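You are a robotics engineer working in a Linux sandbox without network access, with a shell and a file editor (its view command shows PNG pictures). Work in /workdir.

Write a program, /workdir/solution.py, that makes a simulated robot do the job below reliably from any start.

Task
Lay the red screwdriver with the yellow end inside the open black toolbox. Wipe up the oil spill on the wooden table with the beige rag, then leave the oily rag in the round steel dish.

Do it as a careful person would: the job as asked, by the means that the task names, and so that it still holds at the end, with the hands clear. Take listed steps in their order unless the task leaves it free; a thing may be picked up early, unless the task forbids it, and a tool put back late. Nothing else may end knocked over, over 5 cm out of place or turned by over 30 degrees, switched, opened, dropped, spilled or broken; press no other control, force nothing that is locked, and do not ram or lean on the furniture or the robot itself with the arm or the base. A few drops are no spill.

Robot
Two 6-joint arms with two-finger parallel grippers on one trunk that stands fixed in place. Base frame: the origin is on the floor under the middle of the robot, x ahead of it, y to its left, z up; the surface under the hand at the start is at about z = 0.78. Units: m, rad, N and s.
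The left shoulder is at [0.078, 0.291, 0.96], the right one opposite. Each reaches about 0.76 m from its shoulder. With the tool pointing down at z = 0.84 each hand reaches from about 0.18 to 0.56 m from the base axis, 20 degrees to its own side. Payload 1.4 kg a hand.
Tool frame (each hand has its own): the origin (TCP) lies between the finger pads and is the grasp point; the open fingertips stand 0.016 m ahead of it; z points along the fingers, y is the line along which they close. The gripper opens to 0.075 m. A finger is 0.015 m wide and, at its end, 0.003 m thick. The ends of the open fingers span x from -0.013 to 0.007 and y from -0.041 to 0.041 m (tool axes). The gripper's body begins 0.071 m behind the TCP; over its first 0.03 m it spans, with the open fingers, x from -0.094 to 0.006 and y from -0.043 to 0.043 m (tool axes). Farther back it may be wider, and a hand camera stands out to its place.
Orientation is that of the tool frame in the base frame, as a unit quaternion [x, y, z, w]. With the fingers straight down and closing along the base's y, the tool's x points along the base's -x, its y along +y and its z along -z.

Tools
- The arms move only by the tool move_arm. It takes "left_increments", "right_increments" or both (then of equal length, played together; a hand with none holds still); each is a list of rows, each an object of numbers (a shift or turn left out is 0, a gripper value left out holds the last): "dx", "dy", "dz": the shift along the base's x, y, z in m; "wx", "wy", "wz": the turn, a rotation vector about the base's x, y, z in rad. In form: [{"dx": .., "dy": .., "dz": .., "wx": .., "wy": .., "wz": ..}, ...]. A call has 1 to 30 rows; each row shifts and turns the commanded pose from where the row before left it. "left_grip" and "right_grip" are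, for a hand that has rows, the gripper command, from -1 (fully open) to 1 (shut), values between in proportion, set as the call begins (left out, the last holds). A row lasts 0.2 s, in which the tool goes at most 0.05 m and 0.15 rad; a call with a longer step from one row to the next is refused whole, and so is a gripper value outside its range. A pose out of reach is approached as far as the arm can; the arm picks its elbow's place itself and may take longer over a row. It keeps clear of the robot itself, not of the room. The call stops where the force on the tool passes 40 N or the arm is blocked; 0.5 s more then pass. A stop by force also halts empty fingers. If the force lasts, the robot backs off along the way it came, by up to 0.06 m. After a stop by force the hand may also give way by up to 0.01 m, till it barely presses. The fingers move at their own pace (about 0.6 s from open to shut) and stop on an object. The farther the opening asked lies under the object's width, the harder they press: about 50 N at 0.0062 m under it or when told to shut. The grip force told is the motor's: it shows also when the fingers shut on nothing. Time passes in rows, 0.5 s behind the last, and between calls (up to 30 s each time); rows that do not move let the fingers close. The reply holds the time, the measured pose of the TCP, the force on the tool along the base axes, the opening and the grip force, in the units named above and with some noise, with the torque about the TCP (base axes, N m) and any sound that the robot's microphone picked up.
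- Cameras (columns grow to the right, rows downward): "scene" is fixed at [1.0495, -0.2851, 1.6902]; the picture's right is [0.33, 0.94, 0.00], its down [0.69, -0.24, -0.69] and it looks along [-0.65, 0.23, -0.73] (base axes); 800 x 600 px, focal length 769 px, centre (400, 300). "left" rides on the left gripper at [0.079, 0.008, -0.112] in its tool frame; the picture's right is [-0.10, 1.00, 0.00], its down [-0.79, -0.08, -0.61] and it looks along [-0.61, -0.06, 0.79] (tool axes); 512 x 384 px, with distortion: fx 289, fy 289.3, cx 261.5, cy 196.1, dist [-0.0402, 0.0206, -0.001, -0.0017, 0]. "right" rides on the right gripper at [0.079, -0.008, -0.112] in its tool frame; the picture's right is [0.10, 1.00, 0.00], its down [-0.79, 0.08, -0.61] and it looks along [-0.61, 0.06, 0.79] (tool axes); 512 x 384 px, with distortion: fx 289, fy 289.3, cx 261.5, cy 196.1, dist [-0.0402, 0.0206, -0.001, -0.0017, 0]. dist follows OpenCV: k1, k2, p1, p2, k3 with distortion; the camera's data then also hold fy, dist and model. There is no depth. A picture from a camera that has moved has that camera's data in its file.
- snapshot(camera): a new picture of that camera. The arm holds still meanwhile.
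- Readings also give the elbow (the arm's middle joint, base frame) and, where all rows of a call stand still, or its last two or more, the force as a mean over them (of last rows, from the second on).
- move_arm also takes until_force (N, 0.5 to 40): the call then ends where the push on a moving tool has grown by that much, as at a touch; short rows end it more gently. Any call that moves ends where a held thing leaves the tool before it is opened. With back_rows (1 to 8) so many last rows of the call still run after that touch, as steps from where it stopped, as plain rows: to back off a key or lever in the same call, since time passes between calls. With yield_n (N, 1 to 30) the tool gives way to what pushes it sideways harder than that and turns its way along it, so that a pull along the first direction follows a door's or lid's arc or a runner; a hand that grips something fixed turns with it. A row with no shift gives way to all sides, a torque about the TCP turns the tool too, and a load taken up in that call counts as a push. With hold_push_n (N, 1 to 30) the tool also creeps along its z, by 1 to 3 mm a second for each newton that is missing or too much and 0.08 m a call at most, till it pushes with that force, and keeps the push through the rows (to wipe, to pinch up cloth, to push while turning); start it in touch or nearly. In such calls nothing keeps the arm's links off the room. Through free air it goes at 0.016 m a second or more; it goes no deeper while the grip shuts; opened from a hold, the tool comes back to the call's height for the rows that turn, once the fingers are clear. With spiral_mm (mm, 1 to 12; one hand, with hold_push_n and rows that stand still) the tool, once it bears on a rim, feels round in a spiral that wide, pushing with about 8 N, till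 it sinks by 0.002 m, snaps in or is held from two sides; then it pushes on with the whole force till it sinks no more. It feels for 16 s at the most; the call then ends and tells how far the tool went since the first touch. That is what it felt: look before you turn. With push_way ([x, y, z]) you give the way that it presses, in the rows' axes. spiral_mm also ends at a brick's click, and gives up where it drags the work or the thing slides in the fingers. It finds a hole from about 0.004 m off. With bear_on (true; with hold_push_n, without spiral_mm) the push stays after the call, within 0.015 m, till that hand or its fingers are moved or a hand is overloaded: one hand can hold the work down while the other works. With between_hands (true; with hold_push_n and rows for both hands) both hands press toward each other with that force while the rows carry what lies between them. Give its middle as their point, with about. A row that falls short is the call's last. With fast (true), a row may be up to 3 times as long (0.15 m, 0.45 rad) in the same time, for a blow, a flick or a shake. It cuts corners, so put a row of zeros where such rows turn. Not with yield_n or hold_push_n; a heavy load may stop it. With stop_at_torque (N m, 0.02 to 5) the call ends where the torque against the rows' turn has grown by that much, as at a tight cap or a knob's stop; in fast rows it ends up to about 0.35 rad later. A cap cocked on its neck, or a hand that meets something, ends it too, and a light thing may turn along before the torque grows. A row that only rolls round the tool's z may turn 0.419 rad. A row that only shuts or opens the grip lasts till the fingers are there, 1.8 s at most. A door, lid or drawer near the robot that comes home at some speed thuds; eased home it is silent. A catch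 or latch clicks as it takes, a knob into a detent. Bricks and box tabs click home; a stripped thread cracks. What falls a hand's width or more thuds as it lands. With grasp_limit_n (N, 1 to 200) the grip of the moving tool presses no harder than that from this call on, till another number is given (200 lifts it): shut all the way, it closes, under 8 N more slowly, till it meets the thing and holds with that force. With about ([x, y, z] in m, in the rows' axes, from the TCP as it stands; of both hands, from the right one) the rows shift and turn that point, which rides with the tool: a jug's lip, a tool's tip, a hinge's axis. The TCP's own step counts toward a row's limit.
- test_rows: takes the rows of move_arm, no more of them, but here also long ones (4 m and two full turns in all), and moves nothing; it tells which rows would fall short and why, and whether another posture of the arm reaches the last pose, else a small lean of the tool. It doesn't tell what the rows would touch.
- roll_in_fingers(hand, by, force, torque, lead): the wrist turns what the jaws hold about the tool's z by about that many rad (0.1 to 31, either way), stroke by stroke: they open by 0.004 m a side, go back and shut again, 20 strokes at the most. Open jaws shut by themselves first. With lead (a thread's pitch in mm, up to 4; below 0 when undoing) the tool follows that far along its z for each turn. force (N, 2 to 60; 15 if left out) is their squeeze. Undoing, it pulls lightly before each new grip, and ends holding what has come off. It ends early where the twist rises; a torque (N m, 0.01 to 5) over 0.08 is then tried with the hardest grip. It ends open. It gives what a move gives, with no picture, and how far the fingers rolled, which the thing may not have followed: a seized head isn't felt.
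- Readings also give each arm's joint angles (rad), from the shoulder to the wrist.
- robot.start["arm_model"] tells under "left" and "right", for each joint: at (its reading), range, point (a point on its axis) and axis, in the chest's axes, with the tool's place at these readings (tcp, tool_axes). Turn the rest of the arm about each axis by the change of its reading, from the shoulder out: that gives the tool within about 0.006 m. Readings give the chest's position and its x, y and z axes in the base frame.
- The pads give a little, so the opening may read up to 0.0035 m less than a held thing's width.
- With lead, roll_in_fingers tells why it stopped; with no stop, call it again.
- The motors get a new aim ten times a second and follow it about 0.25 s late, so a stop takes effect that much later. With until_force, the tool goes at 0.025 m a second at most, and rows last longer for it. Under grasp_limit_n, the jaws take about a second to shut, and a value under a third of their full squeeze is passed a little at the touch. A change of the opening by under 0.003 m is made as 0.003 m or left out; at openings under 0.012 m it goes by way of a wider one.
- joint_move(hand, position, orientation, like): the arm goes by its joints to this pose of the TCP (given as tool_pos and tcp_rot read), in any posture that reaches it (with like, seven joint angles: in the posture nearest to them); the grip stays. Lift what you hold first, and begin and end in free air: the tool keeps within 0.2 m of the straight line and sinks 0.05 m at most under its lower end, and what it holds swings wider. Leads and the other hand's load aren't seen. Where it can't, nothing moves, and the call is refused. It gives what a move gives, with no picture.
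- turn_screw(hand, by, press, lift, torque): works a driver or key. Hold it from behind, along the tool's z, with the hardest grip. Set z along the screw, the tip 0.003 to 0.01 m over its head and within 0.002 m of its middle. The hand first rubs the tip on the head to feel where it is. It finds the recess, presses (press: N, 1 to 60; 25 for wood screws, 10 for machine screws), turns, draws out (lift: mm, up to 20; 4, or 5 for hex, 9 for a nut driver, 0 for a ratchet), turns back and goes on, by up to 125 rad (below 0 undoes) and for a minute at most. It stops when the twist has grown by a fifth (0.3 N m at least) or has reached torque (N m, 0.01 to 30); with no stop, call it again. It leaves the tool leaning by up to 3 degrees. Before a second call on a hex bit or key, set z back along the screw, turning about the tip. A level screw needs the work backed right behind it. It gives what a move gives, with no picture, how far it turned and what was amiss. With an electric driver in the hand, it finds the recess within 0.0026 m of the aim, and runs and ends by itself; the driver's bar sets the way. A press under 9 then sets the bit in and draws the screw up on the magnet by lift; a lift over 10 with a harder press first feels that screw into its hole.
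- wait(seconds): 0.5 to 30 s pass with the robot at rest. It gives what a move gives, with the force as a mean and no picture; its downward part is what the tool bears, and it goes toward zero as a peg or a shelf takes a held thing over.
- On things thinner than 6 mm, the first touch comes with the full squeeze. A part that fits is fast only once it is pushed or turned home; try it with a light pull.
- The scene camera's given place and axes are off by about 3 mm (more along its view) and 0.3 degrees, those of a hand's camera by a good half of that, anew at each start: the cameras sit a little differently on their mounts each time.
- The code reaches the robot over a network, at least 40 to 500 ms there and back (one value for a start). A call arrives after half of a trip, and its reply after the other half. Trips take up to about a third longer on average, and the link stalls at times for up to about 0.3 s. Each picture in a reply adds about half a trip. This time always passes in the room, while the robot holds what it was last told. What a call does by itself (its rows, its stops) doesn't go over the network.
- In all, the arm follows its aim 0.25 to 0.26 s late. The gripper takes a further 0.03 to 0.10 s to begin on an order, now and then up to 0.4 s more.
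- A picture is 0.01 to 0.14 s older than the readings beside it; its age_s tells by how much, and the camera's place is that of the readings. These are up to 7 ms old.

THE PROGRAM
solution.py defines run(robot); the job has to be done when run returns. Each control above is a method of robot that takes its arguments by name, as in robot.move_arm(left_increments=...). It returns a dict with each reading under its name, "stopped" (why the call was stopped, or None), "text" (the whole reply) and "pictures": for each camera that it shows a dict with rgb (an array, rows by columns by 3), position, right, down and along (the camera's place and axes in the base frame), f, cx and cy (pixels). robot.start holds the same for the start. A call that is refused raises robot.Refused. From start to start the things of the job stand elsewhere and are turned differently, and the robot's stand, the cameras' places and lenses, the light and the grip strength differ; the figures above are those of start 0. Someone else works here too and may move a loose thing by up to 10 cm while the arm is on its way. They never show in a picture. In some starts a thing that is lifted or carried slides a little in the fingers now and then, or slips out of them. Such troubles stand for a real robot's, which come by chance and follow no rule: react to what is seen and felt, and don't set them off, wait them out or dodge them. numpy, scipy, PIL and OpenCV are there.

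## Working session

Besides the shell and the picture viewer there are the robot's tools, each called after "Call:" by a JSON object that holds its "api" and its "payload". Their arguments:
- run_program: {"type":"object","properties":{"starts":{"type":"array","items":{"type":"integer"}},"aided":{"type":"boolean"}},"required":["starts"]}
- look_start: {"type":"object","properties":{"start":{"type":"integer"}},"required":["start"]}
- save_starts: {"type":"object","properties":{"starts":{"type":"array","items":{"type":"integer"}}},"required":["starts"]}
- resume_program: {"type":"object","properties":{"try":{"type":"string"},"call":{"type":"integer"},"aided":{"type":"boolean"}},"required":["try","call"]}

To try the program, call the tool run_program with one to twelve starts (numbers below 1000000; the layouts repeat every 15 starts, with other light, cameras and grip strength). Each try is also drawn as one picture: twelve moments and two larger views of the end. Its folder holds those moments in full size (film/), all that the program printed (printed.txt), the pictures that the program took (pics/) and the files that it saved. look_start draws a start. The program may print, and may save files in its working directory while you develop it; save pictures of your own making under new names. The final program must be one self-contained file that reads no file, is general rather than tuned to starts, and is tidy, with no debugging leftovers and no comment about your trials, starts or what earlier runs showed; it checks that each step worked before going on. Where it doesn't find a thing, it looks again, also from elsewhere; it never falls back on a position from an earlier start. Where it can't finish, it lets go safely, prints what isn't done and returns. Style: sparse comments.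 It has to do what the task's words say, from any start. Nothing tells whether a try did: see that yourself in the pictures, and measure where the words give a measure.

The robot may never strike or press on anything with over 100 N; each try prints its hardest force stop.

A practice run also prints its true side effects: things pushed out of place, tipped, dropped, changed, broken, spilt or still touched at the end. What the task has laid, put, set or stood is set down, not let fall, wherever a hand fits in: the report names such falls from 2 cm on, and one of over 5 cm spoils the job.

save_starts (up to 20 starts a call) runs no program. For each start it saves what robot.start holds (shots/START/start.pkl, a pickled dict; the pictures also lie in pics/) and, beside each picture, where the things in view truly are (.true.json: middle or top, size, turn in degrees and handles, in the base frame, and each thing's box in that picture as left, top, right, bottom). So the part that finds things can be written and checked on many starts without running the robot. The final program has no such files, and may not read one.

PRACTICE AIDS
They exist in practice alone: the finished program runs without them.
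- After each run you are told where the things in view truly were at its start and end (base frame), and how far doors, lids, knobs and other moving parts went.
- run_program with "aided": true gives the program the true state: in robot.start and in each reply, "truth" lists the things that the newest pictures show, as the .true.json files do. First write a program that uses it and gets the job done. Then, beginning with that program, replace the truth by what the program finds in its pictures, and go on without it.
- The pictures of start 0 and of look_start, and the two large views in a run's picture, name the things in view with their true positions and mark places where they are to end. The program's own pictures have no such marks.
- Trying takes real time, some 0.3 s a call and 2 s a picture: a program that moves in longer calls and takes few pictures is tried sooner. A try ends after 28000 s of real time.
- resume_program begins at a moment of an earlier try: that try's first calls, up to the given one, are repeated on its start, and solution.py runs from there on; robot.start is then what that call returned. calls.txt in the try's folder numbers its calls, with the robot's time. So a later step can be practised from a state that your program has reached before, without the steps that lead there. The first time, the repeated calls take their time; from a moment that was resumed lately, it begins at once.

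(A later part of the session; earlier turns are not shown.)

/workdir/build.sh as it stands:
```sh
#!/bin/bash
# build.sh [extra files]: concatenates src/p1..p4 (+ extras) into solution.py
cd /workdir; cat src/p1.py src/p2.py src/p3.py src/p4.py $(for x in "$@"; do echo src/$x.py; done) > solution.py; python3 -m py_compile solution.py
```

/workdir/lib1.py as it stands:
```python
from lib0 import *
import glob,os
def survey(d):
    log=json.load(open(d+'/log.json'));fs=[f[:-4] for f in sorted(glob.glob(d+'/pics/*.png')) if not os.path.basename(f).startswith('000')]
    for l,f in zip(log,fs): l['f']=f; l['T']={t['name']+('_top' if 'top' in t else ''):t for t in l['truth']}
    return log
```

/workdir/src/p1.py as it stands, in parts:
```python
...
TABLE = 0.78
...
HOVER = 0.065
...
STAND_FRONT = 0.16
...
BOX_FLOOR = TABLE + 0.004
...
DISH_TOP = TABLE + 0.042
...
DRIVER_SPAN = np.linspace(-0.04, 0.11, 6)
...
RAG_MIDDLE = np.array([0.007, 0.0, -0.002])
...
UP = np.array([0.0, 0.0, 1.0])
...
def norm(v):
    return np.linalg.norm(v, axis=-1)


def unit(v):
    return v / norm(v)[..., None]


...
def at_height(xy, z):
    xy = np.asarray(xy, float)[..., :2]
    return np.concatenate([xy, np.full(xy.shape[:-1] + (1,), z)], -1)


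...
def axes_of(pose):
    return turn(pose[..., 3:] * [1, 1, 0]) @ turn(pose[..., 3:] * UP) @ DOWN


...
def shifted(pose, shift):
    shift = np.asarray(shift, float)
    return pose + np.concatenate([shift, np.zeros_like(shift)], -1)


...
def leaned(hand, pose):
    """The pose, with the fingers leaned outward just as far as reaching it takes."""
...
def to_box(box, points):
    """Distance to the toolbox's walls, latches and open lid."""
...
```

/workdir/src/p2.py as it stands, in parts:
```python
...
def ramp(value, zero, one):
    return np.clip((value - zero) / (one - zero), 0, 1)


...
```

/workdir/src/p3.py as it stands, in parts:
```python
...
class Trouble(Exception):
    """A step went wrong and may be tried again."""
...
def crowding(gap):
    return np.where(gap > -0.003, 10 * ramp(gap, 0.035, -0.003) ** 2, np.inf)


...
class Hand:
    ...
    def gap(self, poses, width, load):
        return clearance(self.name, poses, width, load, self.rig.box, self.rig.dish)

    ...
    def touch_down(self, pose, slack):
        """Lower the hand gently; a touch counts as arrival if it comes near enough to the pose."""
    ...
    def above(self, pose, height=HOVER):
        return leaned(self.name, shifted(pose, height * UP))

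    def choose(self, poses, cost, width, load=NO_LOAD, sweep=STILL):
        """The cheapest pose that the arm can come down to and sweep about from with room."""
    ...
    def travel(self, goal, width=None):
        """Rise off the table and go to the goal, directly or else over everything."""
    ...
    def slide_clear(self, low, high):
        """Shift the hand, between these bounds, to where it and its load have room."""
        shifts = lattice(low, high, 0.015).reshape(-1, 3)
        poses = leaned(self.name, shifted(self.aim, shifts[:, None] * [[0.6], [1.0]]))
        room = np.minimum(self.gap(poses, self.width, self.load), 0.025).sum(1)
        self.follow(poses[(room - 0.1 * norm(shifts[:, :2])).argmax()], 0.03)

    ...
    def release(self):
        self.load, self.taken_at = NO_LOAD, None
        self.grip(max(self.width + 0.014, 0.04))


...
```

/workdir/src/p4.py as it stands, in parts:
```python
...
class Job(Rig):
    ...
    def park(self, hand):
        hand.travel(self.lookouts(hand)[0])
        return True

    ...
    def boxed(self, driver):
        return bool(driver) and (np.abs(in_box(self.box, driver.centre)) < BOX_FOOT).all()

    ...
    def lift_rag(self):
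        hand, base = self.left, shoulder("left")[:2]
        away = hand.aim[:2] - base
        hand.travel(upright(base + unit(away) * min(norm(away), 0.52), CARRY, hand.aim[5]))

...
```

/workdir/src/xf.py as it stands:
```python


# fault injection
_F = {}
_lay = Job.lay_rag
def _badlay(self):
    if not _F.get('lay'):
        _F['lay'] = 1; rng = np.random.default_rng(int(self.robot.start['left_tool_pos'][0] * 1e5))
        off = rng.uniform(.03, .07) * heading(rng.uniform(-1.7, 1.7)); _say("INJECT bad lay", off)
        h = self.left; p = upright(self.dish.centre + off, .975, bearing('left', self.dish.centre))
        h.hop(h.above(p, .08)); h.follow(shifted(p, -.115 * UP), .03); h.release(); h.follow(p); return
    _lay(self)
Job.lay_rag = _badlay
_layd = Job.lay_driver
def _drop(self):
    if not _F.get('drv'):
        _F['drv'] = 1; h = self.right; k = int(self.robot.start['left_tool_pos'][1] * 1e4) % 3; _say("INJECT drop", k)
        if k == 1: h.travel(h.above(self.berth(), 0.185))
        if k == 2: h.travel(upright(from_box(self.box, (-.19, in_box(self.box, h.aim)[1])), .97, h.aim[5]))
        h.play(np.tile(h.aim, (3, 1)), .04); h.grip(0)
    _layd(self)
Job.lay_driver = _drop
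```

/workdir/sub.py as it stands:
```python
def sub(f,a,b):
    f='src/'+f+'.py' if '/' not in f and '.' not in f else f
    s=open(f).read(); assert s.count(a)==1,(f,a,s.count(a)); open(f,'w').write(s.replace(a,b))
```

```bash
cd /workdir; ls runs/021_start42*/pics runs/021_start42*/film; cat rv.py; grep -h "row .*body" runs/021_start42*/log.txt | cut -c1-700 | head -3; for d in runs/013_start12* runs/014_start12*; do echo $d; sed -n '/== take_driver/,/== lay_driver/p' $d/log.txt | cut -c1-260; done
```

```text
runs/021_start42/film:
00_0s.png
01_18s.png
02_28s.png
03_46s.png
04_58s.png
05_70s.png
06_88s.png
07_106s.png
08_124s.png
09_158s.png
10_177s.png
11_211s.png

runs/021_start42/pics:
000_left.json
000_left.png
000_right.json
000_right.png
000_scene.json
000_scene.png
006_scene.json
006_scene.png
007_left.json
007_left.png
008_right.json
008_right.png
010_right.json
010_right.png
011_scene.json
011_scene.png
013_right.json
013_right.png
014_scene.json
014_scene.png
015_scene.json
015_scene.png
017_right.json
017_right.png
020_right.json
020_right.png
022_scene.json
022_scene.png
024_right.json
024_right.png
027_right.json
027_right.png
029_scene.json
029_scene.png
030_right.json
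030_right.png
034_right.json
034_right.png
036_scene.json
036_scene.png
038_right.json
038_right.png
040_right.json
040_right.png
043_scene.json
043_scene.png
045_right.json
045_right.png
048_scene.json
048_scene.png
050_right.json
050_right.png
053_right.json
053_right.png
055_right.json
055_right.png
058_scene.json
058_scene.png
062_right.json
062_right.png
064_right.json
064_right.png
067_scene.json
067_scene.png
069_right.json
069_right.png
072_right.json
072_right.png
075_right.json
075_right.png
087_scene.json
087_scene.png
089_left.json
089_left.png
090_scene.json
090_scene.png
092_left.json
092_left.png
094_left.json
094_left.png
102_scene.json
102_scene.png
112_left.json
112_left.png
118_left.json
118_left.png
122_scene.json
122_scene.png
127_left.json
127_left.png
130_scene.json
130_scene.png
138_left.json
138_left.png
141_left.json
141_left.png
import sys,time,json,glob,os
exec(''.join(open(f'src/p{i}.py').read() for i in (1,2,3,4)))
from lib0 import load,gam,grid
from t1 import true_of,mm
np.set_printoptions(precision=3,suppress=True,linewidth=200)
def run_views(d,want=None):
    C={};out={};K={}
    for m in json.load(open(f'runs/{d}/meta.json')):
        n=m['tag'].split('_')[1];hands={h:(np.array(a[0]),a[1],np.array(a[2]).reshape(-1,3)) for h,a in m['hands'].items()}
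        K[n]=K.get(n,-1)+1;f=sorted(glob.glob(f'runs/{d}/pics/*_{n}.png'))[K[n]][:-4]
        if want and m['tag'] not in want and len(C.get(n,[]))>=3: continue
        v=View(n,load(f),hands,C.setdefault(n,[]));v.m=m;v.hands=hands;v.tag=m['tag']
        v.box=m['box'] and Box(np.array(m['box'][0]),m['box'][1]);v.dish=m['dish'] and Dish(np.array(m['dish']));v.spill=m['spill'] and np.array(m['spill'])
        out[m['tag']]=v
    return out
def cm(a,lo,hi): return cv2.applyColorMap((ramp(a,lo,hi)*255).astype('uint8'),cv2.COLORMAP_JET)[:,:,::-1]
def small(a,w=512,t=None):
    a=cv2.resize(np.ascontiguousarray(a),(w,w*3//4),interpolation=cv2.INTER_AREA)
    if t: cv2.putText(a,t,(3,14),0,.5,(255,255,0),1)
    return a
19 t27.7 r n14 to [ 0.201  0.05   0.8   -0.206  0.483  1.157] err [-3. -9. 72.] F [-2.7, -5.3, 2.9] w 0.0619 gap 0.001  ["right hand out of reach, approached as far as the arm can: row 2 (row 2: the arm would meet the robot's body; short by 0.005 m and 0.0 rad)"]
31 t45.8 r n6 to [0.198 0.037 0.862 0.213 0.375 1.275] err [2. 2. 4.] F [-2.5, -3.9, 1.2] w 0.056 gap 0.010  ["right hand out of reach, approached as far as the arm can: row 6 (row 6: the arm would meet the robot's body; short by 0.011 m and 0.07 rad)"]
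37 t51.9 r n14 to [ 0.199  0.048  0.798 -0.083  0.423  1.545] err [-0. -9. 71.] F [-4.1, -5.7, 1.8] w 0.0619 gap -0.000  ["right hand out of reach, approached as far as the arm can: row 1 (row 1: the arm would meet the robot's body; short by 0.004 m and 0.0 rad)"]
runs/013_start12
== take_driver
19 t26.6 r n6 to [ 0.202  0.042  0.864 -0.129  0.379  1.35 ] err [-2. -2.  3.] F [-5.6, -7.8, -0.7] w 0.05 gap 0.014  
      find_driver 020_right -> Driver(centre=array([0.198, 0.046]), axis=array([-0.278, -0.961])) (0.0s)
21 t28.7 r n5 to [ 0.203  0.049  0.799 -0.203  0.409  1.35 ] err [-2. -1. 15.] F [-4.5, -10.1, 4.4] w 0.05 gap 0.009  
      find_driver 022_right -> Driver(centre=array([0.204, 0.049]), axis=array([-0.362, -0.932])) (0.0s)
23 t30.7 r n4 to [ 0.203  0.049  0.799 -0.203  0.409  1.35 ] err [ 0. -0. 12.] F [0.6, 2.3, 2.6] w 0.0245 gap 0.017  
24 t32.1 r n3 to [ 0.248  0.049  0.864 -0.044  0.324  1.35 ] err [-3.  0. -6.] F [3.2, 6.7, -2.0] w 0.0245 gap 0.003  
== lay_driver
runs/014_start12
== take_driver
19 t26.9 r n8 to [ 0.203  0.04   0.864 -0.085  0.437  1.118] err [-1. -1.  5.] F [-7.1, -9.6, 0.5] w 0.062 gap 0.014  
      find_driver 020_right -> Driver(centre=array([0.198, 0.047]), axis=array([-0.287, -0.958])) (0.0s)
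21 t30.7 r n14 to [ 0.204  0.048  0.799 -0.103  0.445  1.118] err [-0. -1. 16.] F [-3.0, -6.9, 4.4] w 0.062 gap 0.005  
23 t32.8 r n4 to [ 0.204  0.048  0.799 -0.103  0.445  1.118] err [ 0. -1. 12.] F [0.5, 0.6, 2.9] w 0.0227 gap 0.016  
24 t34.1 r n3 to [0.249 0.048 0.864 0.002 0.388 1.118] err [-1.  2. -8.] F [3.8, 5.8, -2.1] w 0.0225 gap -0.021  
== lay_driver
```

View /workdir/runs/021_start42/film.png

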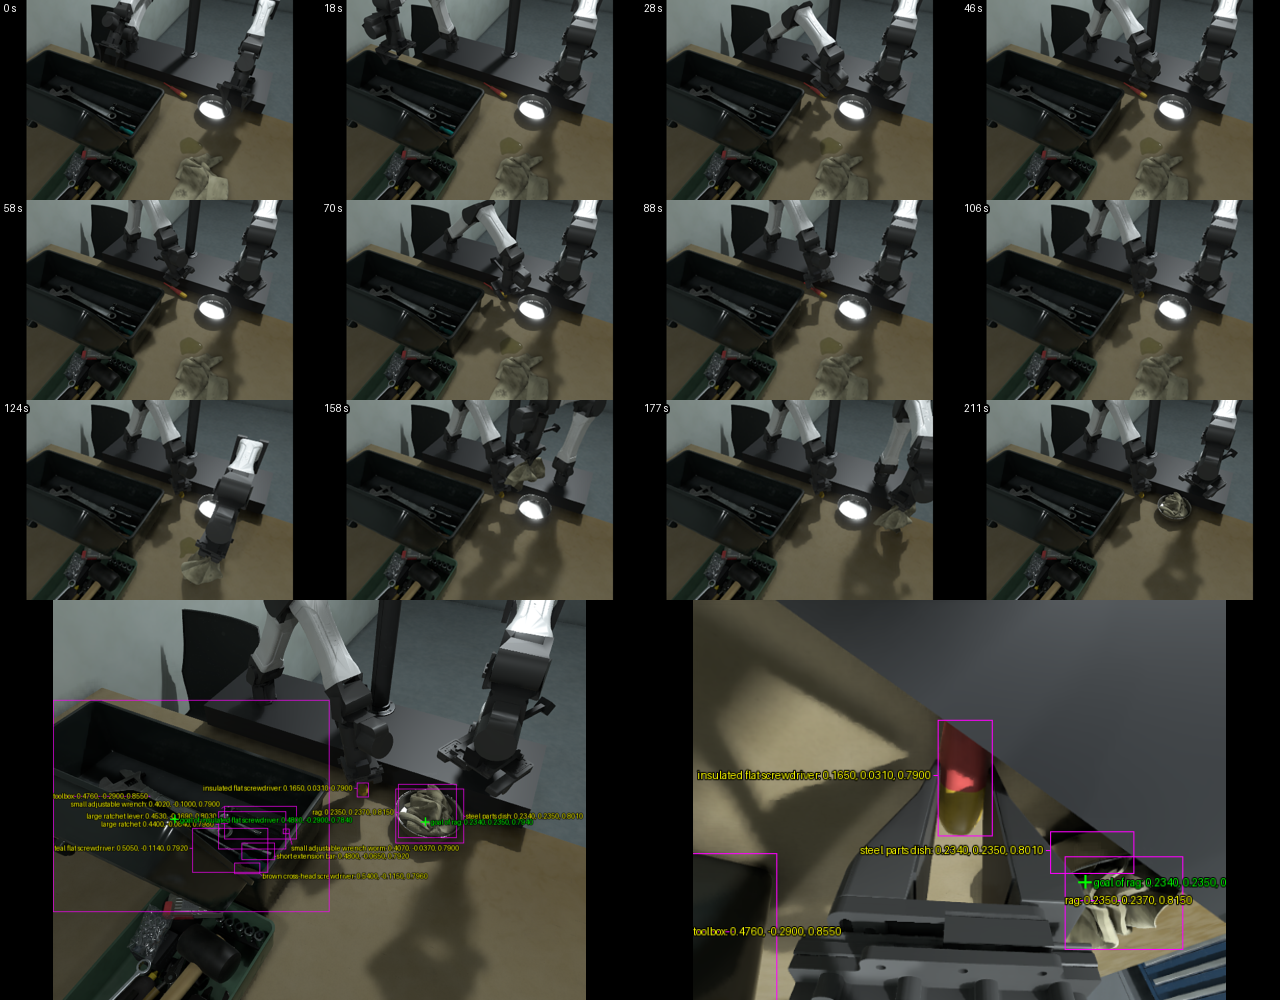

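```bash
cd /workdir; sed -n '/INJECT drop/,/== clean_up/p' runs/021_start30/log.txt | cut -c1-230; echo; sed -n '/INJECT drop/,/== clean_up/p' runs/021_start38/log.txt | cut -c1-200 | head -20; for s in 34 37 43 38; do echo == $s; grep -E "overhang|INJECT bad|== take_rag|truth rag" runs/021_start$s/log.txt | awk '/overhang/{print last; print} /truth rag/{last=substr($0,1,60)} /INJECT/{print}' | cut -c1-100; done; cat dishv.py
```

```text
INJECT drop 1
22 t35.2 r n13 to [ 0.456 -0.485  0.984  0.066 -0.083  1.55 ] err [-6.  1.  2.] F [-8.4, 4.2, -4.9] w 0.026 gap 0.033  
23 t36.5 r n2 to [ 0.456 -0.485  0.984  0.066 -0.083  1.55 ] err [-5. -0.  4.] F [-3.2, 1.9, -1.4] w 0.0399 gap 0.053  ['heard: thud']
24 t38.3 r n4 to [ 0.456 -0.485  0.984  0.066 -0.083  1.55 ] err [-4. -1.  4.] F [0.7, -0.1, 1.6] w 0.0 gap 0.070  
== stow_driver
== locate
      truth insulated flat screwdriver [0.566, -0.49, 0.806] 9.0 59 
      find_driver 025_scene -> None (0.0s)
      find_driver 026_right -> Driver(centre=array([ 0.521, -0.498]), axis=array([0.989, 0.151])) (0.0s)
27 t43.6 r n18 to [ 0.473 -0.477  0.947 -0.055 -0.129 -0.405] err [1. 2. 3.] F [-3.1, 2.1, -0.3] w 0.0746 gap 0.038  
      find_driver 028_right -> Driver(centre=array([ 0.529, -0.498]), axis=array([0.957, 0.289])) (0.0s)
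== take_driver
29 t48.5 r n18 to [ 0.53  -0.498  0.861  0.044  0.028 -2.408] err [1. 1. 3.] F [7.5, -4.3, 1.0] w 0.0687 gap 0.027  
      find_driver 030_right -> Driver(centre=array([ 0.512, -0.493]), axis=array([0.97 , 0.243])) (0.0s)
31 t50.0 r n1 to [ 0.535 -0.488  0.862  0.117 -0.033 -2.459] err [ -1.   3. -10.] F [10.8, -4.4, -0.4] w 0.0687 gap 0.027  
      find_driver 032_right -> Driver(centre=array([ 0.513, -0.494]), axis=array([0.971, 0.24 ])) (0.0s)
33 t53.9 r n14 to [ 0.536 -0.489  0.797  0.117 -0.033 -2.459] err [ 3. -1.  8.] F [-4.8, 2.7, 1.0] w 0.0687 gap 0.021  
34 t54.9 r n1 to [ 0.536 -0.489  0.806  0.117 -0.033 -2.459] err [0. 0. 1.] F [2.5, -1.8, -0.3] w 0.0687 gap 0.021  
36 t57.0 r n4 to [ 0.536 -0.489  0.806  0.117 -0.033 -2.459] err [-0.  3.  1.] F [3.3, -1.5, 0.1] w 0.0258 gap 0.030  
37 t58.4 r n3 to [ 0.536 -0.489  0.871  0.117 -0.033 -2.459] err [ -4.   5. -15.] F [-4.9, 4.0, -3.4] w 0.0258 gap 0.028  
== lay_driver
38 t60.9 r n8 to [ 0.456 -0.483  0.984 -0.042 -0.099 -1.581] err [ 2. -0. -8.] F [7.3, -4.5, 1.9] w 0.0258 gap 0.035  
      truth insulated flat screwdriver [0.463, -0.464, 0.97] 84.0 73 
      find_box  -> Box(centre=array([ 0.528, -0.448]), yaw=np.float64(0.0)) (1.7s)
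      refit_near_rim 039_right -> Box(centre=array([ 0.525, -0.452]), yaw=np.float64(0.0)) (0.0s)
41 t65.1 r n4 to [ 0.458 -0.483  0.864  0.067  0.137 -1.581] err [ 1. -1.  3.] F [-10.2, 3.7, -1.8] w 0.0258 gap 0.027  
42 t68.7 r n14 to [ 0.458 -0.483  0.799  0.101  0.209 -1.581] err [-0. -1.  7.] F [-9.9, 5.9, 0.9] w 0.0258 gap 0.025  
43 t70.4 r n4 to [ 0.458 -0.483  0.799  0.101  0.209 -1.581] err [ 1. -2.  4.] F [0.6, -0.6, 1.7] w 0.0398 gap 0.020  
44 t72.0 r n4 to [ 0.458 -0.483  0.864  0.067  0.137 -1.581] err [ -2.   1. -10.] F [-2.7, 1.3, -2.7] w 0.0398 gap 0.020  
      truth insulated flat screwdriver [0.462, -0.465, 0.796] 90.0 60 
      find_driver 045_right -> Driver(centre=array([ 0.454, -0.502]), axis=array([-0.056,  0.998])) (0.0s)
== withdraw
46 t77.7 r n22 to [ 0.27 -0.3   1.    0.    0.    0.4 ] err [-2.  0. -2.] F [-0.5, -1.1, -3.3] w 0.0398 gap 0.023  
== clean_up

INJECT drop 2
23 t29.5 r n4 to [ 0.296 -0.188  0.97   0.     0.     1.651] err [-1. -1. -1.] F [-5.4, -2.3, -3.6] w 0.023 gap 0.033  
24 t30.6 r n2 to [ 0.296 -0.188  0.97   0.     0.     1.651] err [ 0. -0. -1.] F [-3.6, -1.3, -1.9] w 0.0401 gap 0.035  ['heard: thud']
25 t32.4 r n4 to [ 0.296 -0.188  0.97   0.     0.     1.651] err [ 0. -0. -1.] F [-1.3, 0.4, -1.2] w 0.0 gap 0.051  
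== stow_driver
== locate
      truth insulated flat screwdriver [0.278, -0.243, 0.792] -84.0 60 
      find_driver 026_scene -> None (0.0s)
      find_driver 027_right -> Driver(centre=array([ 0.264, -0.214]), axis=array([-0.02, -1.  ])) (0.0s)
28 t35.5 r n11 to [ 0.233 -0.228  0.952  0.008 -0.018  0.397] err [1. 1. 1.] F [4.5, 3.0, 2.6] w 0.0749 gap 0.025  
      find_driver 029_right -> Driver(centre=array([ 0.262, -0.21 ]), axis=array([ 0.02, -1.  ])) (0.0s)
== take_driver
30 t39.8 r n17 to [ 0.26  -0.211  0.86   0.105 -0.207 -1.541] err [ 2. -1.  3.] F [3.5, 1.4, 0.8] w 0.0557 gap 0.035  
      find_driver 031_right -> Driver(centre=array([ 0.274, -0.204]), axis=array([ 0.007, -1.   ])) (0.0s)
32 t41.1 r n2 to [ 0.271 -0.207  0.862  0.205 -0.275 -1.536] err [ 2. -0.  2.] F [3.9, 2.4, 1.6] w 0.0557 gap 0.023  
      find_driver 033_right -> Driver(centre=array([ 0.275, -0.203]), axis=array([ 0.017, -1.   ])) (0.0s)
34 t44.6 r n14 to [ 0.272 -0.205  0.797  0.205 -0.275 -1.536] err [ 2. -1.  6.] F [-3.3, -3.3, 9.6] w 0.0557 gap 0.023  
35 t45.3 r n1 to [ 0.272 -0.205  0.803  0.205 -0.275 -1.536] err [ 1. -1.  0.] F [1.5, -1.2, -1.4] w 0.0557 gap 0.024  
37 t47.2 r n4 to [ 0.272 -0.205  0.803  0.205 -0.275 -1.536] err [ 1. -1.  0.] F [1.4, -0.2, 0.1] w 0.0235 gap 0.033  
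38 t48.4 r n3 to [ 0.272 -0.205  0.868  0.205 -0.275 -1.536] err [-3. -1. -3.] F [-0.3, -1.4, -3.1] w 0.0235 gap 0.033  
== 34
INJECT bad lay [ 0.06 -0.01]
      truth rag [0.405, 0.191, 0.824] None None [[0.308, 0.2
      overhang 076_left -> 0.20462914255654918 (0.0s)
      truth rag [0.393, 0.178, 0.82] None None [[0.302, 0.17
      overhang 099_left -> 0.15625 (0.0s)
      truth rag [0.385, 0.168, 0.815] None None [[0.28, 0.22
      overhang 122_left -> 0.15253303964757708 (0.0s)
      truth rag [0.388, 0.164, 0.82] None None [[0.301, 0.19
      overhang 145_left -> 0.16546363131593558 (0.0s)
      truth rag [0.37, 0.167, 0.821] None None [[0.281, 0.21
      overhang 168_left -> 0.14500836586726157 (0.0s)
      truth rag [0.378, 0.158, 0.821] None None [[0.287, 0.2
      overhang 191_left -> 0.1902540176257128 (0.0s)
== 37
INJECT bad lay [ 0.051 -0.028]
      truth rag [0.296, 0.159, 0.824] None None [[0.198, 0.1
      overhang 080_left -> 0.35772690106295996 (0.0s)
      truth rag [0.283, 0.152, 0.819] None None [[0.185, 0.1
      overhang 105_left -> 0.37968561064087064 (0.0s)
      truth rag [0.28, 0.152, 0.819] None None [[0.193, 0.21
      overhang 130_left -> 0.37957689178193654 (0.0s)
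      truth rag [0.295, 0.173, 0.819] None None [[0.21, 0.15
      overhang 155_left -> 0.41326137239784116 (0.0s)
      truth rag [0.295, 0.166, 0.819] None None [[0.199, 0.2
      overhang 180_left -> 0.41722639273014617 (0.0s)
      truth rag [0.224, 0.212, 0.826] None None [[0.167, 0.2
      overhang 205_left -> 0.23627450980392156 (0.0s)
== 43
INJECT bad lay [ 0.036 -0.041]
      truth rag [0.454, 0.231, 0.815] None None [[0.379, 0.2
      overhang 094_left -> 0.1166077738515901 (0.0s)
      truth rag [0.459, 0.24, 0.818] None None [[0.379, 0.29
      overhang 117_left -> 0.16280384397964953 (0.0s)
      truth rag [0.466, 0.233, 0.818] None None [[0.379, 0.2
      overhang 140_left -> 0.1829134720700986 (0.0s)
      truth rag [0.469, 0.233, 0.818] None None [[0.392, 0.2
      overhang 163_left -> 0.17362270450751252 (0.0s)
      truth rag [0.471, 0.234, 0.817] None None [[0.373, 0.2
      overhang 186_left -> 0.1871508379888268 (0.0s)
== 38
INJECT bad lay [0.064 0.001]
      truth rag [0.331, 0.076, 0.827] None None [[0.279, 0.1
      overhang 079_left -> 0.19829744616925388 (0.0s)
      truth rag [0.25, 0.107, 0.827] None None [[0.181, 0.09
      overhang 102_left -> 0.01854219948849105 (0.1s)
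# dishv.py RUNDIRS : every picture on which overhang was judged
from rv import *
import re
ims=[]
for d in sys.argv[1:]:
    d=os.path.basename(d.rstrip('/'))
    L=re.findall(r'overhang (\S+) -> ([\d.]+)',open(f'runs/{d}/log.txt').read())
    V=run_views(d,[t for t,_ in L])
    for t,o in L: ims.append(small(gam(V[t].rgb[:270,80:440]),306,f'{d[4:]} {t[:3]} {float(o):.3f}'))
grid(ims,5,'a')
```

```bash
cd /workdir; python3 dishv.py runs/021_start34 runs/021_start37 runs/021_start43 runs/021_start38 2>&1 | tail -3
```

```text
(no output)
```

View /workdir/v/a.png

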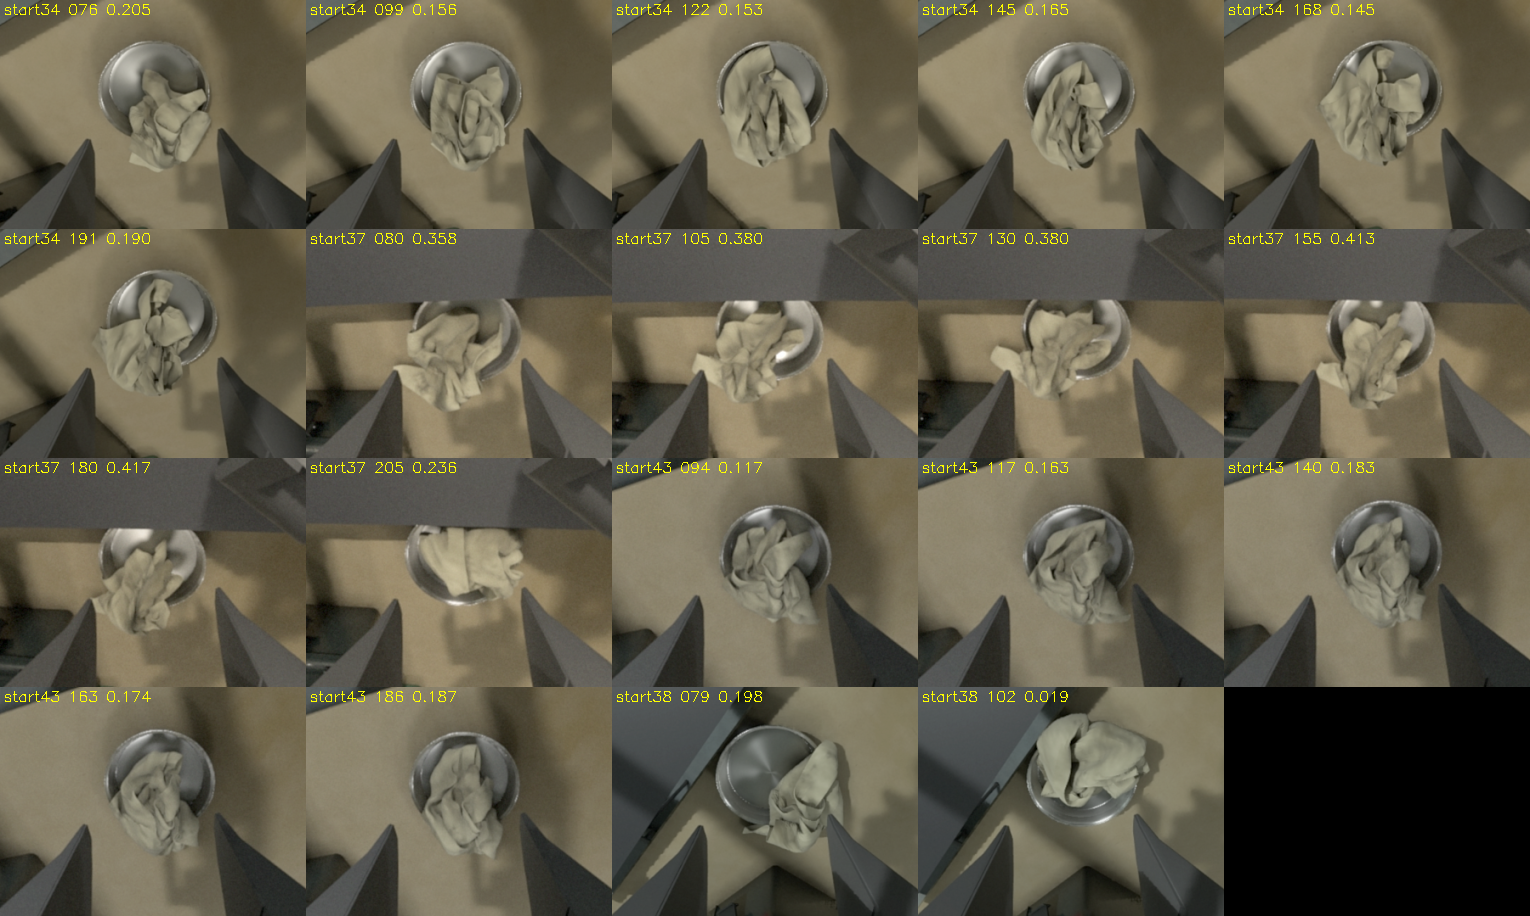

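```bash
cd /workdir; sed -n '/overhang 080_left/,/overhang 105_left/p' runs/021_start37/log.txt | cut -c1-230
```

```text
      overhang 080_left -> 0.35772690106295996 (0.0s)
      find_dish 080_left -> None (0.1s)
== clean_up
== take_rag
== locate
      find_rag 081_scene -> Patch([0.244 0.189] 164.0 False) (0.0s)
82 t142.7 l n6 to [ 0.194  0.219  1.007 -0.01  -0.017 -0.543] err [-5.  1. -1.] F [-2.3, 0.7, -1.9] w 0.075 gap 0.054  
      find_rag 083_left -> Patch([0.289 0.164] 252.6 True) (0.0s)
84 t144.2 l n2 to [ 0.238  0.194  1.007 -0.01  -0.017 -0.537] err [-3.  0. -1.] F [-5.2, 1.7, -3.6] w 0.075 gap 0.104  
      find_rag 085_left -> Patch([0.285 0.165] 238.8 True) (0.0s)
86 t146.8 l n4 to [ 0.237  0.182  0.871 -0.1   -0.15  -0.588] err [-0.  1.  5.] F [0.7, 0.0, 2.3] w 0.055 gap 0.033  
88 t150.8 l n14 to [ 0.237  0.182  0.806 -0.1   -0.15  -0.588] err [ 2. -1.  9.] F [-1.6, 1.8, 11.3] w 0.0549 gap 0.013  
89 t157.1 l n4 to [ 0.237  0.182  0.806 -0.1   -0.15  -0.588] err [6. 2. 8.] F [-1.7, 3.3, 10.6] w 0.0076 gap 0.022  
90 t158.7 l n4 to [ 0.237  0.182  0.871 -0.1   -0.15  -0.588] err [-3.  2. -3.] F [0.4, 0.9, -3.5] w 0.0071 gap 0.022  
91 t160.0 l n3 to [ 0.237  0.182  0.975  0.     0.    -0.588] err [-2. -2. -3.] F [-3.7, 3.3, -3.4] w 0.0071 gap 0.033  
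== lay_rag
92 t162.1 l n6 to [ 0.336  0.338  0.975  0.     0.    -0.565] err [-1. -1.  1.] F [-7.0, -0.7, -3.3] w 0.0071 gap 0.099  
      truth rag [0.388, 0.308, 0.94] None None [[0.32, 0.269, 0.923], [0.467, 0.257, 0.889], [0.474, 0.317, 0.892], [0.307, 0.374, 0.934]]
      find_dish 093_left -> Dish(centre=array([0.242, 0.198])) (0.1s)
94 t164.4 l n4 to [ 0.336  0.338  1.09   0.041 -0.297 -0.565] err [ 2.  1. -6.] F [2.2, -0.1, 1.8] w 0.0071 gap 0.167  
95 t166.5 l n7 to [ 0.19   0.186  1.09  -0.28  -0.314 -0.843] err [ 1. -3. -0.] F [3.9, -0.7, 2.5] w 0.0071 gap 0.141  
      truth rag [0.23, 0.152, 1.07] None None [[0.164, 0.209, 1.055], [0.18, 0.099, 1.022], [0.301, 0.098, 1.031], [0.296, 0.19, 0.998]]
      find_dish 096_scene -> Dish(centre=array([0.228, 0.188])) (0.1s)
97 t173.7 l n30 to [ 0.292  0.158  0.997  0.01   0.017 -0.843] err [-1. -0. -2.] F [-4.0, 3.3, -3.3] w 0.0071 gap 0.106  
98 t180.4 l n30 to [ 0.219  0.233  0.904  0.01   0.017 -0.843] err [-2. -1.  1.] F [-2.7, -0.3, -1.9] w 0.0071 gap 0.023  
99 t184.4 l n16 to [ 0.245  0.186  0.82   0.01   0.017 -0.843] err [ 3. -2.  5.] F [-1.6, -0.4, 3.5] w 0.007 gap 0.021  
100 t186.2 l n4 to [ 0.245  0.186  0.82   0.01   0.017 -0.843] err [ 2. -2.  3.] F [-1.0, -1.2, 2.7] w 0.04 gap 0.019  
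101 t187.7 l n4 to [ 0.245  0.186  0.91   0.01   0.017 -0.843] err [-3.  2. -3.] F [-0.4, -0.7, -2.5] w 0.04 gap 0.019  
102 t189.7 l n6 to [ 0.434  0.214  0.925 -0.004 -0.019 -0.226] err [-1. -0.  3.] F [-9.8, 1.7, -2.2] w 0.075 gap 0.059  
      truth rag [0.283, 0.152, 0.819] None None [[0.185, 0.192, 0.799], [0.325, 0.044, 0.788], [0.362, 0.117, 0.811], [0.238, 0.237, 0.803]]
      find_oil 103_left -> [] (0.1s)
104 t192.7 l n9 to [ 0.144  0.208  1.014 -0.093 -0.154  0.057] err [ 1. -3.  4.] F [3.1, 1.2, 1.9] w 0.075 gap 0.043  
      overhang 105_left -> 0.37968561064087064 (0.0s)
```

```bash
cd /workdir; cp -r src src_bak21; cat sub.py; cat fake.py | head -80; cat t1.py | head -20
```

```text
def sub(f,a,b):
    f='src/'+f+'.py' if '/' not in f and '.' not in f else f
    s=open(f).read(); assert s.count(a)==1,(f,a,s.count(a)); open(f,'w').write(s.replace(a,b))
import sys,time,os
os.environ['OMP_NUM_THREADS']='1';os.environ['OPENBLAS_NUM_THREADS']='1'
exec(''.join(open(f'src/p{i}.py').read() for i in (1,2,3,4)))
from t1 import start,true_of
np.set_printoptions(precision=3,suppress=True,linewidth=200)
V=int(os.environ.get('V',0))
class Fake:
    class Refused(Exception): pass
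    def __init__(s,i,T):
        s.start=start(i);s.st=dict(s.start);s.T=T;s.rows={'left':0,'right':0};s.worst=(9,'');s.room=9;s.over=[.2]*int(os.environ.get('RE',0))
    def snapshot(s,camera): return {}
    def move_arm(s,**k):
        h='left' if 'left_increments' in k else 'right';st=s.st=dict(s.st)
        p=np.array(st[h+'_tool_pos']);R=Rotation.from_quat(st[h+'_tcp_rot']);P=[]
        assert 1<=len(k[h+'_increments'])<=30
        for r in k[h+'_increments']:
            v=np.array(list(r.values()));assert norm(v[:3])<.05 and norm(v[3:])<.15,v
            p=p+v[:3];R=Rotation.from_rotvec(v[3:])*R;P.append(pose_of(p,R.as_matrix()))
        P=np.array(P);s.rows[h]+=len(P)+4
        st[h+'_tool_pos']=p;st[h+'_tcp_rot']=R.as_quat()
        if h+'_grip' in k:
            w=.075*(1-k[h+'_grip'])/2
            if w<.001: w=.025 if h=='right' else .007
            elif h=='right' and st[h+'_grip_width']==.025: s.T['grip']=p[:2];s.place=P[-1]
            st[h+'_grip_width']=w
            if w in(.025,.007): setattr(s,h,P[-1])
        H=getattr(JOB,h);g=clearance(h,P,st[h+'_grip_width'],H.load,Box(s.T['box'],0),Dish(s.T['dish'])).min();room=posture(h,P)[0].min()
        fn=[f.function for f in __import__('inspect').stack(0)][2:6]
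        if 'unfold' not in fn: s.worst=min(s.worst,(round(float(g),3),'/'.join(fn[1:3])));s.room=min(s.room,room)
        if V: print(h,len(P),P[-1],'gap %.3f room %.2f'%(g,room),fn)
        return st
class FV:
    name='scene';red=0
    def sees(s,p,z): return np.ones(p.shape[:-1],bool)
    def sample(s,i,p,z): return np.ones(p.shape[:-1])
def ell(c,a,b):
    g=lattice((0.12,-.25),(.98,.62),.002).reshape(-1,2);p=g[norm((g-c)/[a,b])<1];return Patch(p.mean(0),p,len(p)*4e-6,True)
Rig.view=lambda s,c,r:FV()
find_box=lambda v,b=None:Box(R.T['box'],0.);refit_near_rim=lambda v,b,p:b
box_clutter=lambda v,b,p:1.*((in_box(b,p)[...,0]>-.05)|(in_box(b,p)[...,1]>.09))*bool(v)*.5
find_driver=lambda v:Driver(R.T['grip'],R.T['axis']);find_dish=lambda v,*a:Dish(R.T['dish'])
find_rag=lambda v,b:ell(R.T['dish']+[.02,.02],.085,.075) if JOB.overhang_allowed>.05 else ell(R.T['rag'],.12,.085);find_oil=lambda v,b,near=None,l=0:[ell(R.T['oil'],.043,.04)] if near is None else []
rag_mask=bare_table=lambda *a:None;overhang=lambda *a:R.over.pop() if R.over else 0
_i=Job.__init__
def init(s,r):
    global JOB;JOB=s;_i(s,r)
Job.__init__=init
def moved(T,rng):
    while 1:
        U=dict(T);mv=lambda:rng.uniform(.03,.1)*heading(rng.uniform(0,7))
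        for k in('grip','dish','rag'): U[k]=T[k]+mv()
        U['axis']=heading(rng.uniform(0,7));sd=U['grip']+np.linspace(-.048,.119,9)[:,None]*U['axis']
        B=Box(T['box'],0)
        if (np.abs(in_box(B,sd))<BOX_FOOT+.04).all(1).any() or sd[:,0].min()<.15 or U['grip'][0]<.19 or norm(sd-U['dish']).min()<.1: continue
        if U['dish'][0]<.23 or norm(U['dish']-U['oil'])<.13 or norm(U['dish']-U['rag'])<.2 or to_box(B,at_height(U['dish'],.8))<.08: continue
        return U
for i in map(int,sys.argv[1:]):
    T=true_of(i%15)
    if i>=15: T=moved(T,np.random.default_rng(i))
    T0=dict(T);R=Fake(i%15,T);t=time.time();run(R);g=lambda n:getattr(R,n,np.zeros(6))
    print(i,R.rows,'worst',R.worst,'room %.2f'%R.room,'%.0fs'%(time.time()-t),'grasp',g('right')[2:],'place',g('place')[:2]-T['box'],g('place')[3:],'pinch',g('left')[:2]-T['rag'],g('left')[3:],{k:T0[k] for k in T0} if V else '')
import sys,time
exec(open('src/p1.py').read()+open('src/p2.py').read())
from lib1 import start,load,survey,gam,grid,Rot
from tab import truth
def hands_of(s): return {h:(pose_of(np.array(s[h+'_tool_pos']),Rot.from_quat(s[h+'_tcp_rot']).as_matrix()),s[h+'_grip_width'],NO_LOAD) for h in SIDE}
def true_of(i):
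    T={}
    for j in range(i%15,100,15): T.update(truth(j))
    rag=np.array(T['rag']['centre'][:2]);t=T['insulated flat screwdriver'];ax=heading(np.radians(t['yaw']))
    return dict(rag=rag,oil=rag+[-.116,-.089],dish=np.array(T['steel parts dish']['centre'][:2]),box=np.array(T['toolbox_top']['top'][:2]),grip=np.array(t['centre'][:2])-.0355*ax,axis=ax)
mm=lambda v:str(np.round(np.array(v)*1000).astype(int).tolist()).replace(' ','')
def report(v,T,box):
    d=find_driver(v);o=f'{v.name[0]}: drv '
    o+='-' if d is None else mm(d.centre-T['grip'])+('?' if d.axis is None else '%d'%np.degrees(np.arctan2(T['axis'][0]*d.axis[1]-T['axis'][1]*d.axis[0],T['axis']@d.axis)))
    d=find_dish(v);o+=' dish '+('-' if d is None else mm(d.centre-T['dish']))
    r=find_rag(v,box);o+=' rag '+('-' if r is None else mm(r.centre-T['rag'])+'%d%s'%(r.area*1e4,'w'*int(r.whole)))
    o+=' oil '+' '.join(mm(r.centre-T['oil'])+'%d%s'%(r.area*1e4,'w'*int(r.whole)) for r in find_oil(v,box))
    return o
if __name__=='__main__':
  E=[]
```

```bash
cd /workdir; cat > e1.py <<'EOF'
from sub import sub
sub('p3','''    def above(self, pose, height=HOVER):
        return leaned(self.name, shifted(pose, height * UP))
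''','''    def above(self, pose, height=HOVER):
        """The pose raised by the height, along the fingers for the first part of the way."""
        along = axes_of(pose)[..., 2]
        aside = (along / along[..., 2:] - UP) * min(height, HOVER)
        return leaned(self.name, shifted(pose, height * UP + aside))
''')
sub('p3','''            poses, above = poses[best], self.above(poses[best])
            cost = cost[best] + crowding(self.gap(above, width, load))
''','''            poses, above = poses[best], self.above(poses[best])
            way_down = np.linspace(above, poses, 3, endpoint=False)
            cost = cost[best] + crowding(self.gap(way_down, width, load).min(0))
''')
sub('p3','''shifts[:, None] * [[0.6], [1.0]]))''','''shifts[:, None] * [[0.7, 0.7, 0.4], [1] * 3]))''')
sub('p4','''        level = BOX_FLOOR if self.boxed(driver) else TABLE
''','''        tips = at_height(poses[:, :3] + DRIVER_SPAN[-1] * held_axis(poses, driver), DISH_TOP)
        swung_in = np.maximum(STAND_FRONT - tips[:, 0], -to_box(self.box, tips))
        cost += 12 * ramp(swung_in, -0.01, 0.04)
        level = BOX_FLOOR if self.boxed(driver) else TABLE
''')
sub('p4','''        axes = axes_of(grasp)
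        along = unit(np.cross(axes[:, 1], UP))
        along *= np.sign(along[:2] @ driver.axis)
        span = DRIVER_SPAN + (driver.centre - grasp[:2]) @ driver.axis
        hand.load = np.outer(span, along @ axes) + [0, 0, 0.005]
        hand.slide_clear((-0.045, -0.03, HOVER), (0.045, 0.03, HOVER))
''','''        span = DRIVER_SPAN + (driver.centre - grasp[:2]) @ driver.axis
        hand.load = np.outer(span, held_axis(grasp, driver) @ axes_of(grasp)) + [0, 0, 0.005]
        hand.slide_clear((-0.045, -0.03, HOVER), (0.06, 0.03, HOVER))
        if hand.pose[2] < hand.aim[2] - 0.03:
            hand.touch_down(grasp, HOVER)
            hand.release()
            raise Trouble("the screwdriver is caught on something")
''')
sub('p4','''class Job(Rig):''','''def held_axis(pose, driver):
    """The way to the screwdriver's tip once the fingers have shut on it at the pose."""
    along = unit(np.cross(axes_of(pose)[..., 1], UP))
    return along * np.sign(along[..., :2] @ driver.axis)[..., None]


class Job(Rig):''')
sub('p4','''        self.overhang_allowed = 0.04
''','''        self.overhang_allowed = 0.04
        self.rag_bulk = RAG_MIDDLE
''')
sub('p4','''        self.rag_laid = False
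        self.lift_rag()
''','''        self.rag_laid = False
        aside = rag.centre - pinch[:2]
        reach = 0.04 * ramp(norm(aside), 0.012, 0.05)
        self.rag_bulk = RAG_MIDDLE + reach * at_height(unit(aside + 1e-9), -0.3) @ axes_of(pinch)
        self.lift_rag()
''')
sub('p4','''DISH_TOP)], RAG_MIDDLE,
                            np.linspace(-1.8, 1.8, 13))
        pose = hand.choose(poses, cost, hand.width, sweep=spiral[:-70:-3])''','''DISH_TOP)], self.rag_bulk,
                            np.linspace(-1.8, 1.8, 13))
        pose = hand.choose(poses, cost, hand.width, sweep=spiral[:-70:-3])''')
sub('p4','''        if hand.holding:
            hand.travel(hand.above(hand.taken_at))
            hand.touch_down(hand.taken_at, HOVER)
            hand.release()
        return self.park(hand)''','''        if hand.holding:
            if hand.pose[2] > TABLE + HOVER:
                hand.travel(hand.above(hand.taken_at))
                hand.touch_down(hand.taken_at, HOVER)
            hand.release()
        return self.park(hand)''')
EOF
python3 e1.py; nproc; seq 0 14 | xargs -P 8 -n1 python3 fake.py | sort -n | cut -c1-260
```

```text
2
0 {'left': 382, 'right': 175} worst (0.021, 'release/lay_rag') room 0.06 8s grasp [ 0.793  0.034 -0.117  0.894] place [-0.05  -0.031] [0.1   0.    1.571] pinch [-0.008 -0.002] [-0.115 -0.404 -0.278] 
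1 {'left': 372, 'right': 171} worst (0.019, 'wipe/clean_up') room 0.06 8s grasp [ 0.795 -0.059 -0.283  0.615] place [-0.05  -0.002] [0.2   0.    1.571] pinch [-0.006 -0.004] [-0.005 -0.3   -0.018] 
2 {'left': 375, 'right': 192} worst (0.022, 'lay_rag/clean_up') room 0.06 8s grasp [ 0.792  0.07  -0.005 -0.07 ] place [-0.05  0.03] [ 0.    -0.    -1.571] pinch [-0.007 -0.003] [-0.036 -0.338 -0.107] 
3 {'left': 377, 'right': 173} worst (0.021, 'release/lay_rag') room 0.06 8s grasp [ 0.796  0.206 -0.274  1.61 ] place [-0.05   0.028] [0.2   0.    1.571] pinch [-0.006 -0.004] [-0.005 -0.3   -0.018] 
4 {'left': 373, 'right': 184} worst (0.018, 'wipe/clean_up') room 0.06 8s grasp [ 0.797 -0.141 -0.312  1.752] place [-0.05   0.002] [-0.2    0.     1.571] pinch [-0.007 -0.003] [-0.036 -0.338 -0.107] 
5 {'left': 370, 'right': 178} worst (0.016, 'wipe/clean_up') room 0.06 8s grasp [0.793 0.015 0.139 1.466] place [-0.05 -0.03] [-0.     0.     1.571] pinch [-0.006 -0.004] [-0.005 -0.3   -0.018] 
6 {'left': 378, 'right': 185} worst (0.021, 'release/lay_rag') room 0.06 8s grasp [ 0.797  0.018 -0.288  2.384] place [-0.057 -0.027] [-0.201  0.207  1.592] pinch [-0.008 -0.002] [-0.115 -0.404 -0.278] 
7 {'left': 397, 'right': 188} worst (0.013, 'touch_down/take_driver') room 0.06 9s grasp [ 0.793 -0.137 -0.162 -1.04 ] place [-0.05  -0.028] [-0.2   -0.    -1.571] pinch [-0.003 -0.003] [-0.003 -0.14  -0.02 ] 
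8 {'left': 385, 'right': 174} worst (0.021, 'release/lay_rag') room 0.06 7s grasp [ 0.792  0.01  -0.069  1.71 ] place [-0.05  0.03] [-0.     0.     1.571] pinch [-0.007 -0.003] [-0.066 -0.334 -0.194] 
9 {'left': 369, 'right': 181} worst (0.018, 'wipe/clean_up') room 0.06 6s grasp [ 0.793  0.321 -0.511  0.685] place [-0.05  -0.006] [ 0.6   -0.     1.571] pinch [-0.011 -0.003] [-0.008 -0.5   -0.016] 
10 {'left': 370, 'right': 176} worst (0.021, 'release/lay_rag') room 0.06 7s grasp [ 0.792  0.068 -0.073  0.75 ] place [-0.05   0.029] [0.1   0.    1.571] pinch [-0.007 -0.003] [-0.036 -0.338 -0.107] 
11 {'left': 384, 'right': 192} worst (0.023, 'lay_rag/clean_up') room 0.06 7s grasp [ 0.794  0.035 -0.168 -1.983] place [-0.057 -0.031] [ 0.101  0.209 -1.581] pinch [-0.007 -0.002] [-0.066 -0.334 -0.194] 
12 {'left': 392, 'right': 178} worst (0.001, 'take_driver/stow_driver') room 0.06 7s grasp [ 0.799 -0.174  0.429  1.537] place [-0.05   0.032] [-0.2    0.     1.571] pinch [-0.003 -0.003] [-0.003 -0.14  -0.02 ] 
13 {'left': 376, 'right': 177} worst (0.011, 'wipe/clean_up') room 0.06 6s grasp [ 0.795  0.055 -0.226  1.372] place [-0.05   0.029] [0.1   0.    1.571] pinch [-0.015 -0.002] [-0.063 -0.697 -0.091] 
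14 {'left': 374, 'right': 194} worst (0.021, 'release/lay_rag') room 0.06 6s grasp [ 0.795 -0.242 -0.437  2.635] place [-0.05  -0.023] [-0.5    0.     1.571] pinch [-0.01  -0.002] [-0.049 -0.498 -0.098] 
```

```bash
cd /workdir; V=1 python3 fake.py 12 | grep right | cut -c1-170; head -13 src/xf.py > src/xf1.py; cat src/xf1.py | tail -3; ./build.sh dbg xf1
```

```text
right 2 [ 0.279 -0.358  0.88  -0.001 -0.714  0.278] gap 0.012 room 0.23 ['follow', 'slide_clear', 'unfold', 'survey']
right 7 [ 0.27 -0.3   1.    0.    0.    0.4 ] gap 0.033 room 0.14 ['follow', 'travel', 'park', 'survey']
right 10 [ 0.29 -0.38  1.   -0.    0.    1.5 ] gap 0.055 room 0.13 ['follow', 'travel', 'survey', 'persist']
right 4 [ 0.42  -0.37   1.    -0.     0.     1.571] gap 0.054 room 0.08 ['follow', 'travel', 'survey', 'persist']
right 13 [ 0.203  0.021  0.953 -0.019  0.007  1.802] gap 0.034 room 0.11 ['follow', 'travel', 'inspect', 'locate']
right 4 [ 0.23   0.062  0.864 -0.029  0.361  1.537] gap 0.033 room 0.09 ['follow', 'travel', 'take_driver', 'stow_driver']
right 15 [ 0.2    0.05   0.799 -0.174  0.429  1.537] gap 0.001 room 0.09 ['follow', 'touch_down', 'take_driver', 'stow_driver']
right 1 [ 0.2    0.05   0.799 -0.174  0.429  1.537] gap 0.001 room 0.14 ['follow', 'take_driver', 'stow_driver', 'persist']
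right 4 [ 0.2    0.05   0.799 -0.174  0.429  1.537] gap 0.015 room 0.14 ['grip', 'take', 'take_driver', 'stow_driver']
right 3 [ 0.215  0.05   0.864 -0.082  0.388  1.537] gap 0.027 room 0.07 ['follow', 'slide_clear', 'take_driver', 'stow_driver']
right 13 [ 0.43  -0.245  0.982 -0.2    0.     1.571] gap 0.032 room 0.06 ['follow', 'travel', 'lay_driver', 'stow_driver']
right 4 [ 0.43  -0.245  0.862 -0.2    0.     1.571] gap 0.034 room 0.18 ['follow', 'travel', 'lay_driver', 'stow_driver']
right 14 [ 0.43  -0.258  0.797 -0.2    0.     1.571] gap 0.027 room 0.53 ['follow', 'touch_down', 'lay_driver', 'stow_driver']
right 4 [ 0.43  -0.258  0.797 -0.2    0.     1.571] gap 0.025 room 0.74 ['grip', 'release', 'lay_driver', 'stow_driver']
right 4 [ 0.43  -0.245  0.862 -0.2    0.     1.571] gap 0.026 room 0.51 ['follow', 'lay_driver', 'stow_driver', 'persist']
right 12 [ 0.27 -0.3   1.    0.    0.    0.4 ] gap 0.032 room 0.14 ['follow', 'travel', 'park', 'withdraw']
12 {'left': 392, 'right': 178} worst (0.001, 'take_driver/stow_driver') room 0.06 2s grasp [ 0.799 -0.174  0.429  1.537] place [-0.05   0.032] [-0.2    0.     1.571] pinc
        h.hop(h.above(p, .08)); h.follow(shifted(p, -.115 * UP), .03); h.release(); h.follow(p); return
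    _lay(self)
Job.lay_rag = _badlay
```

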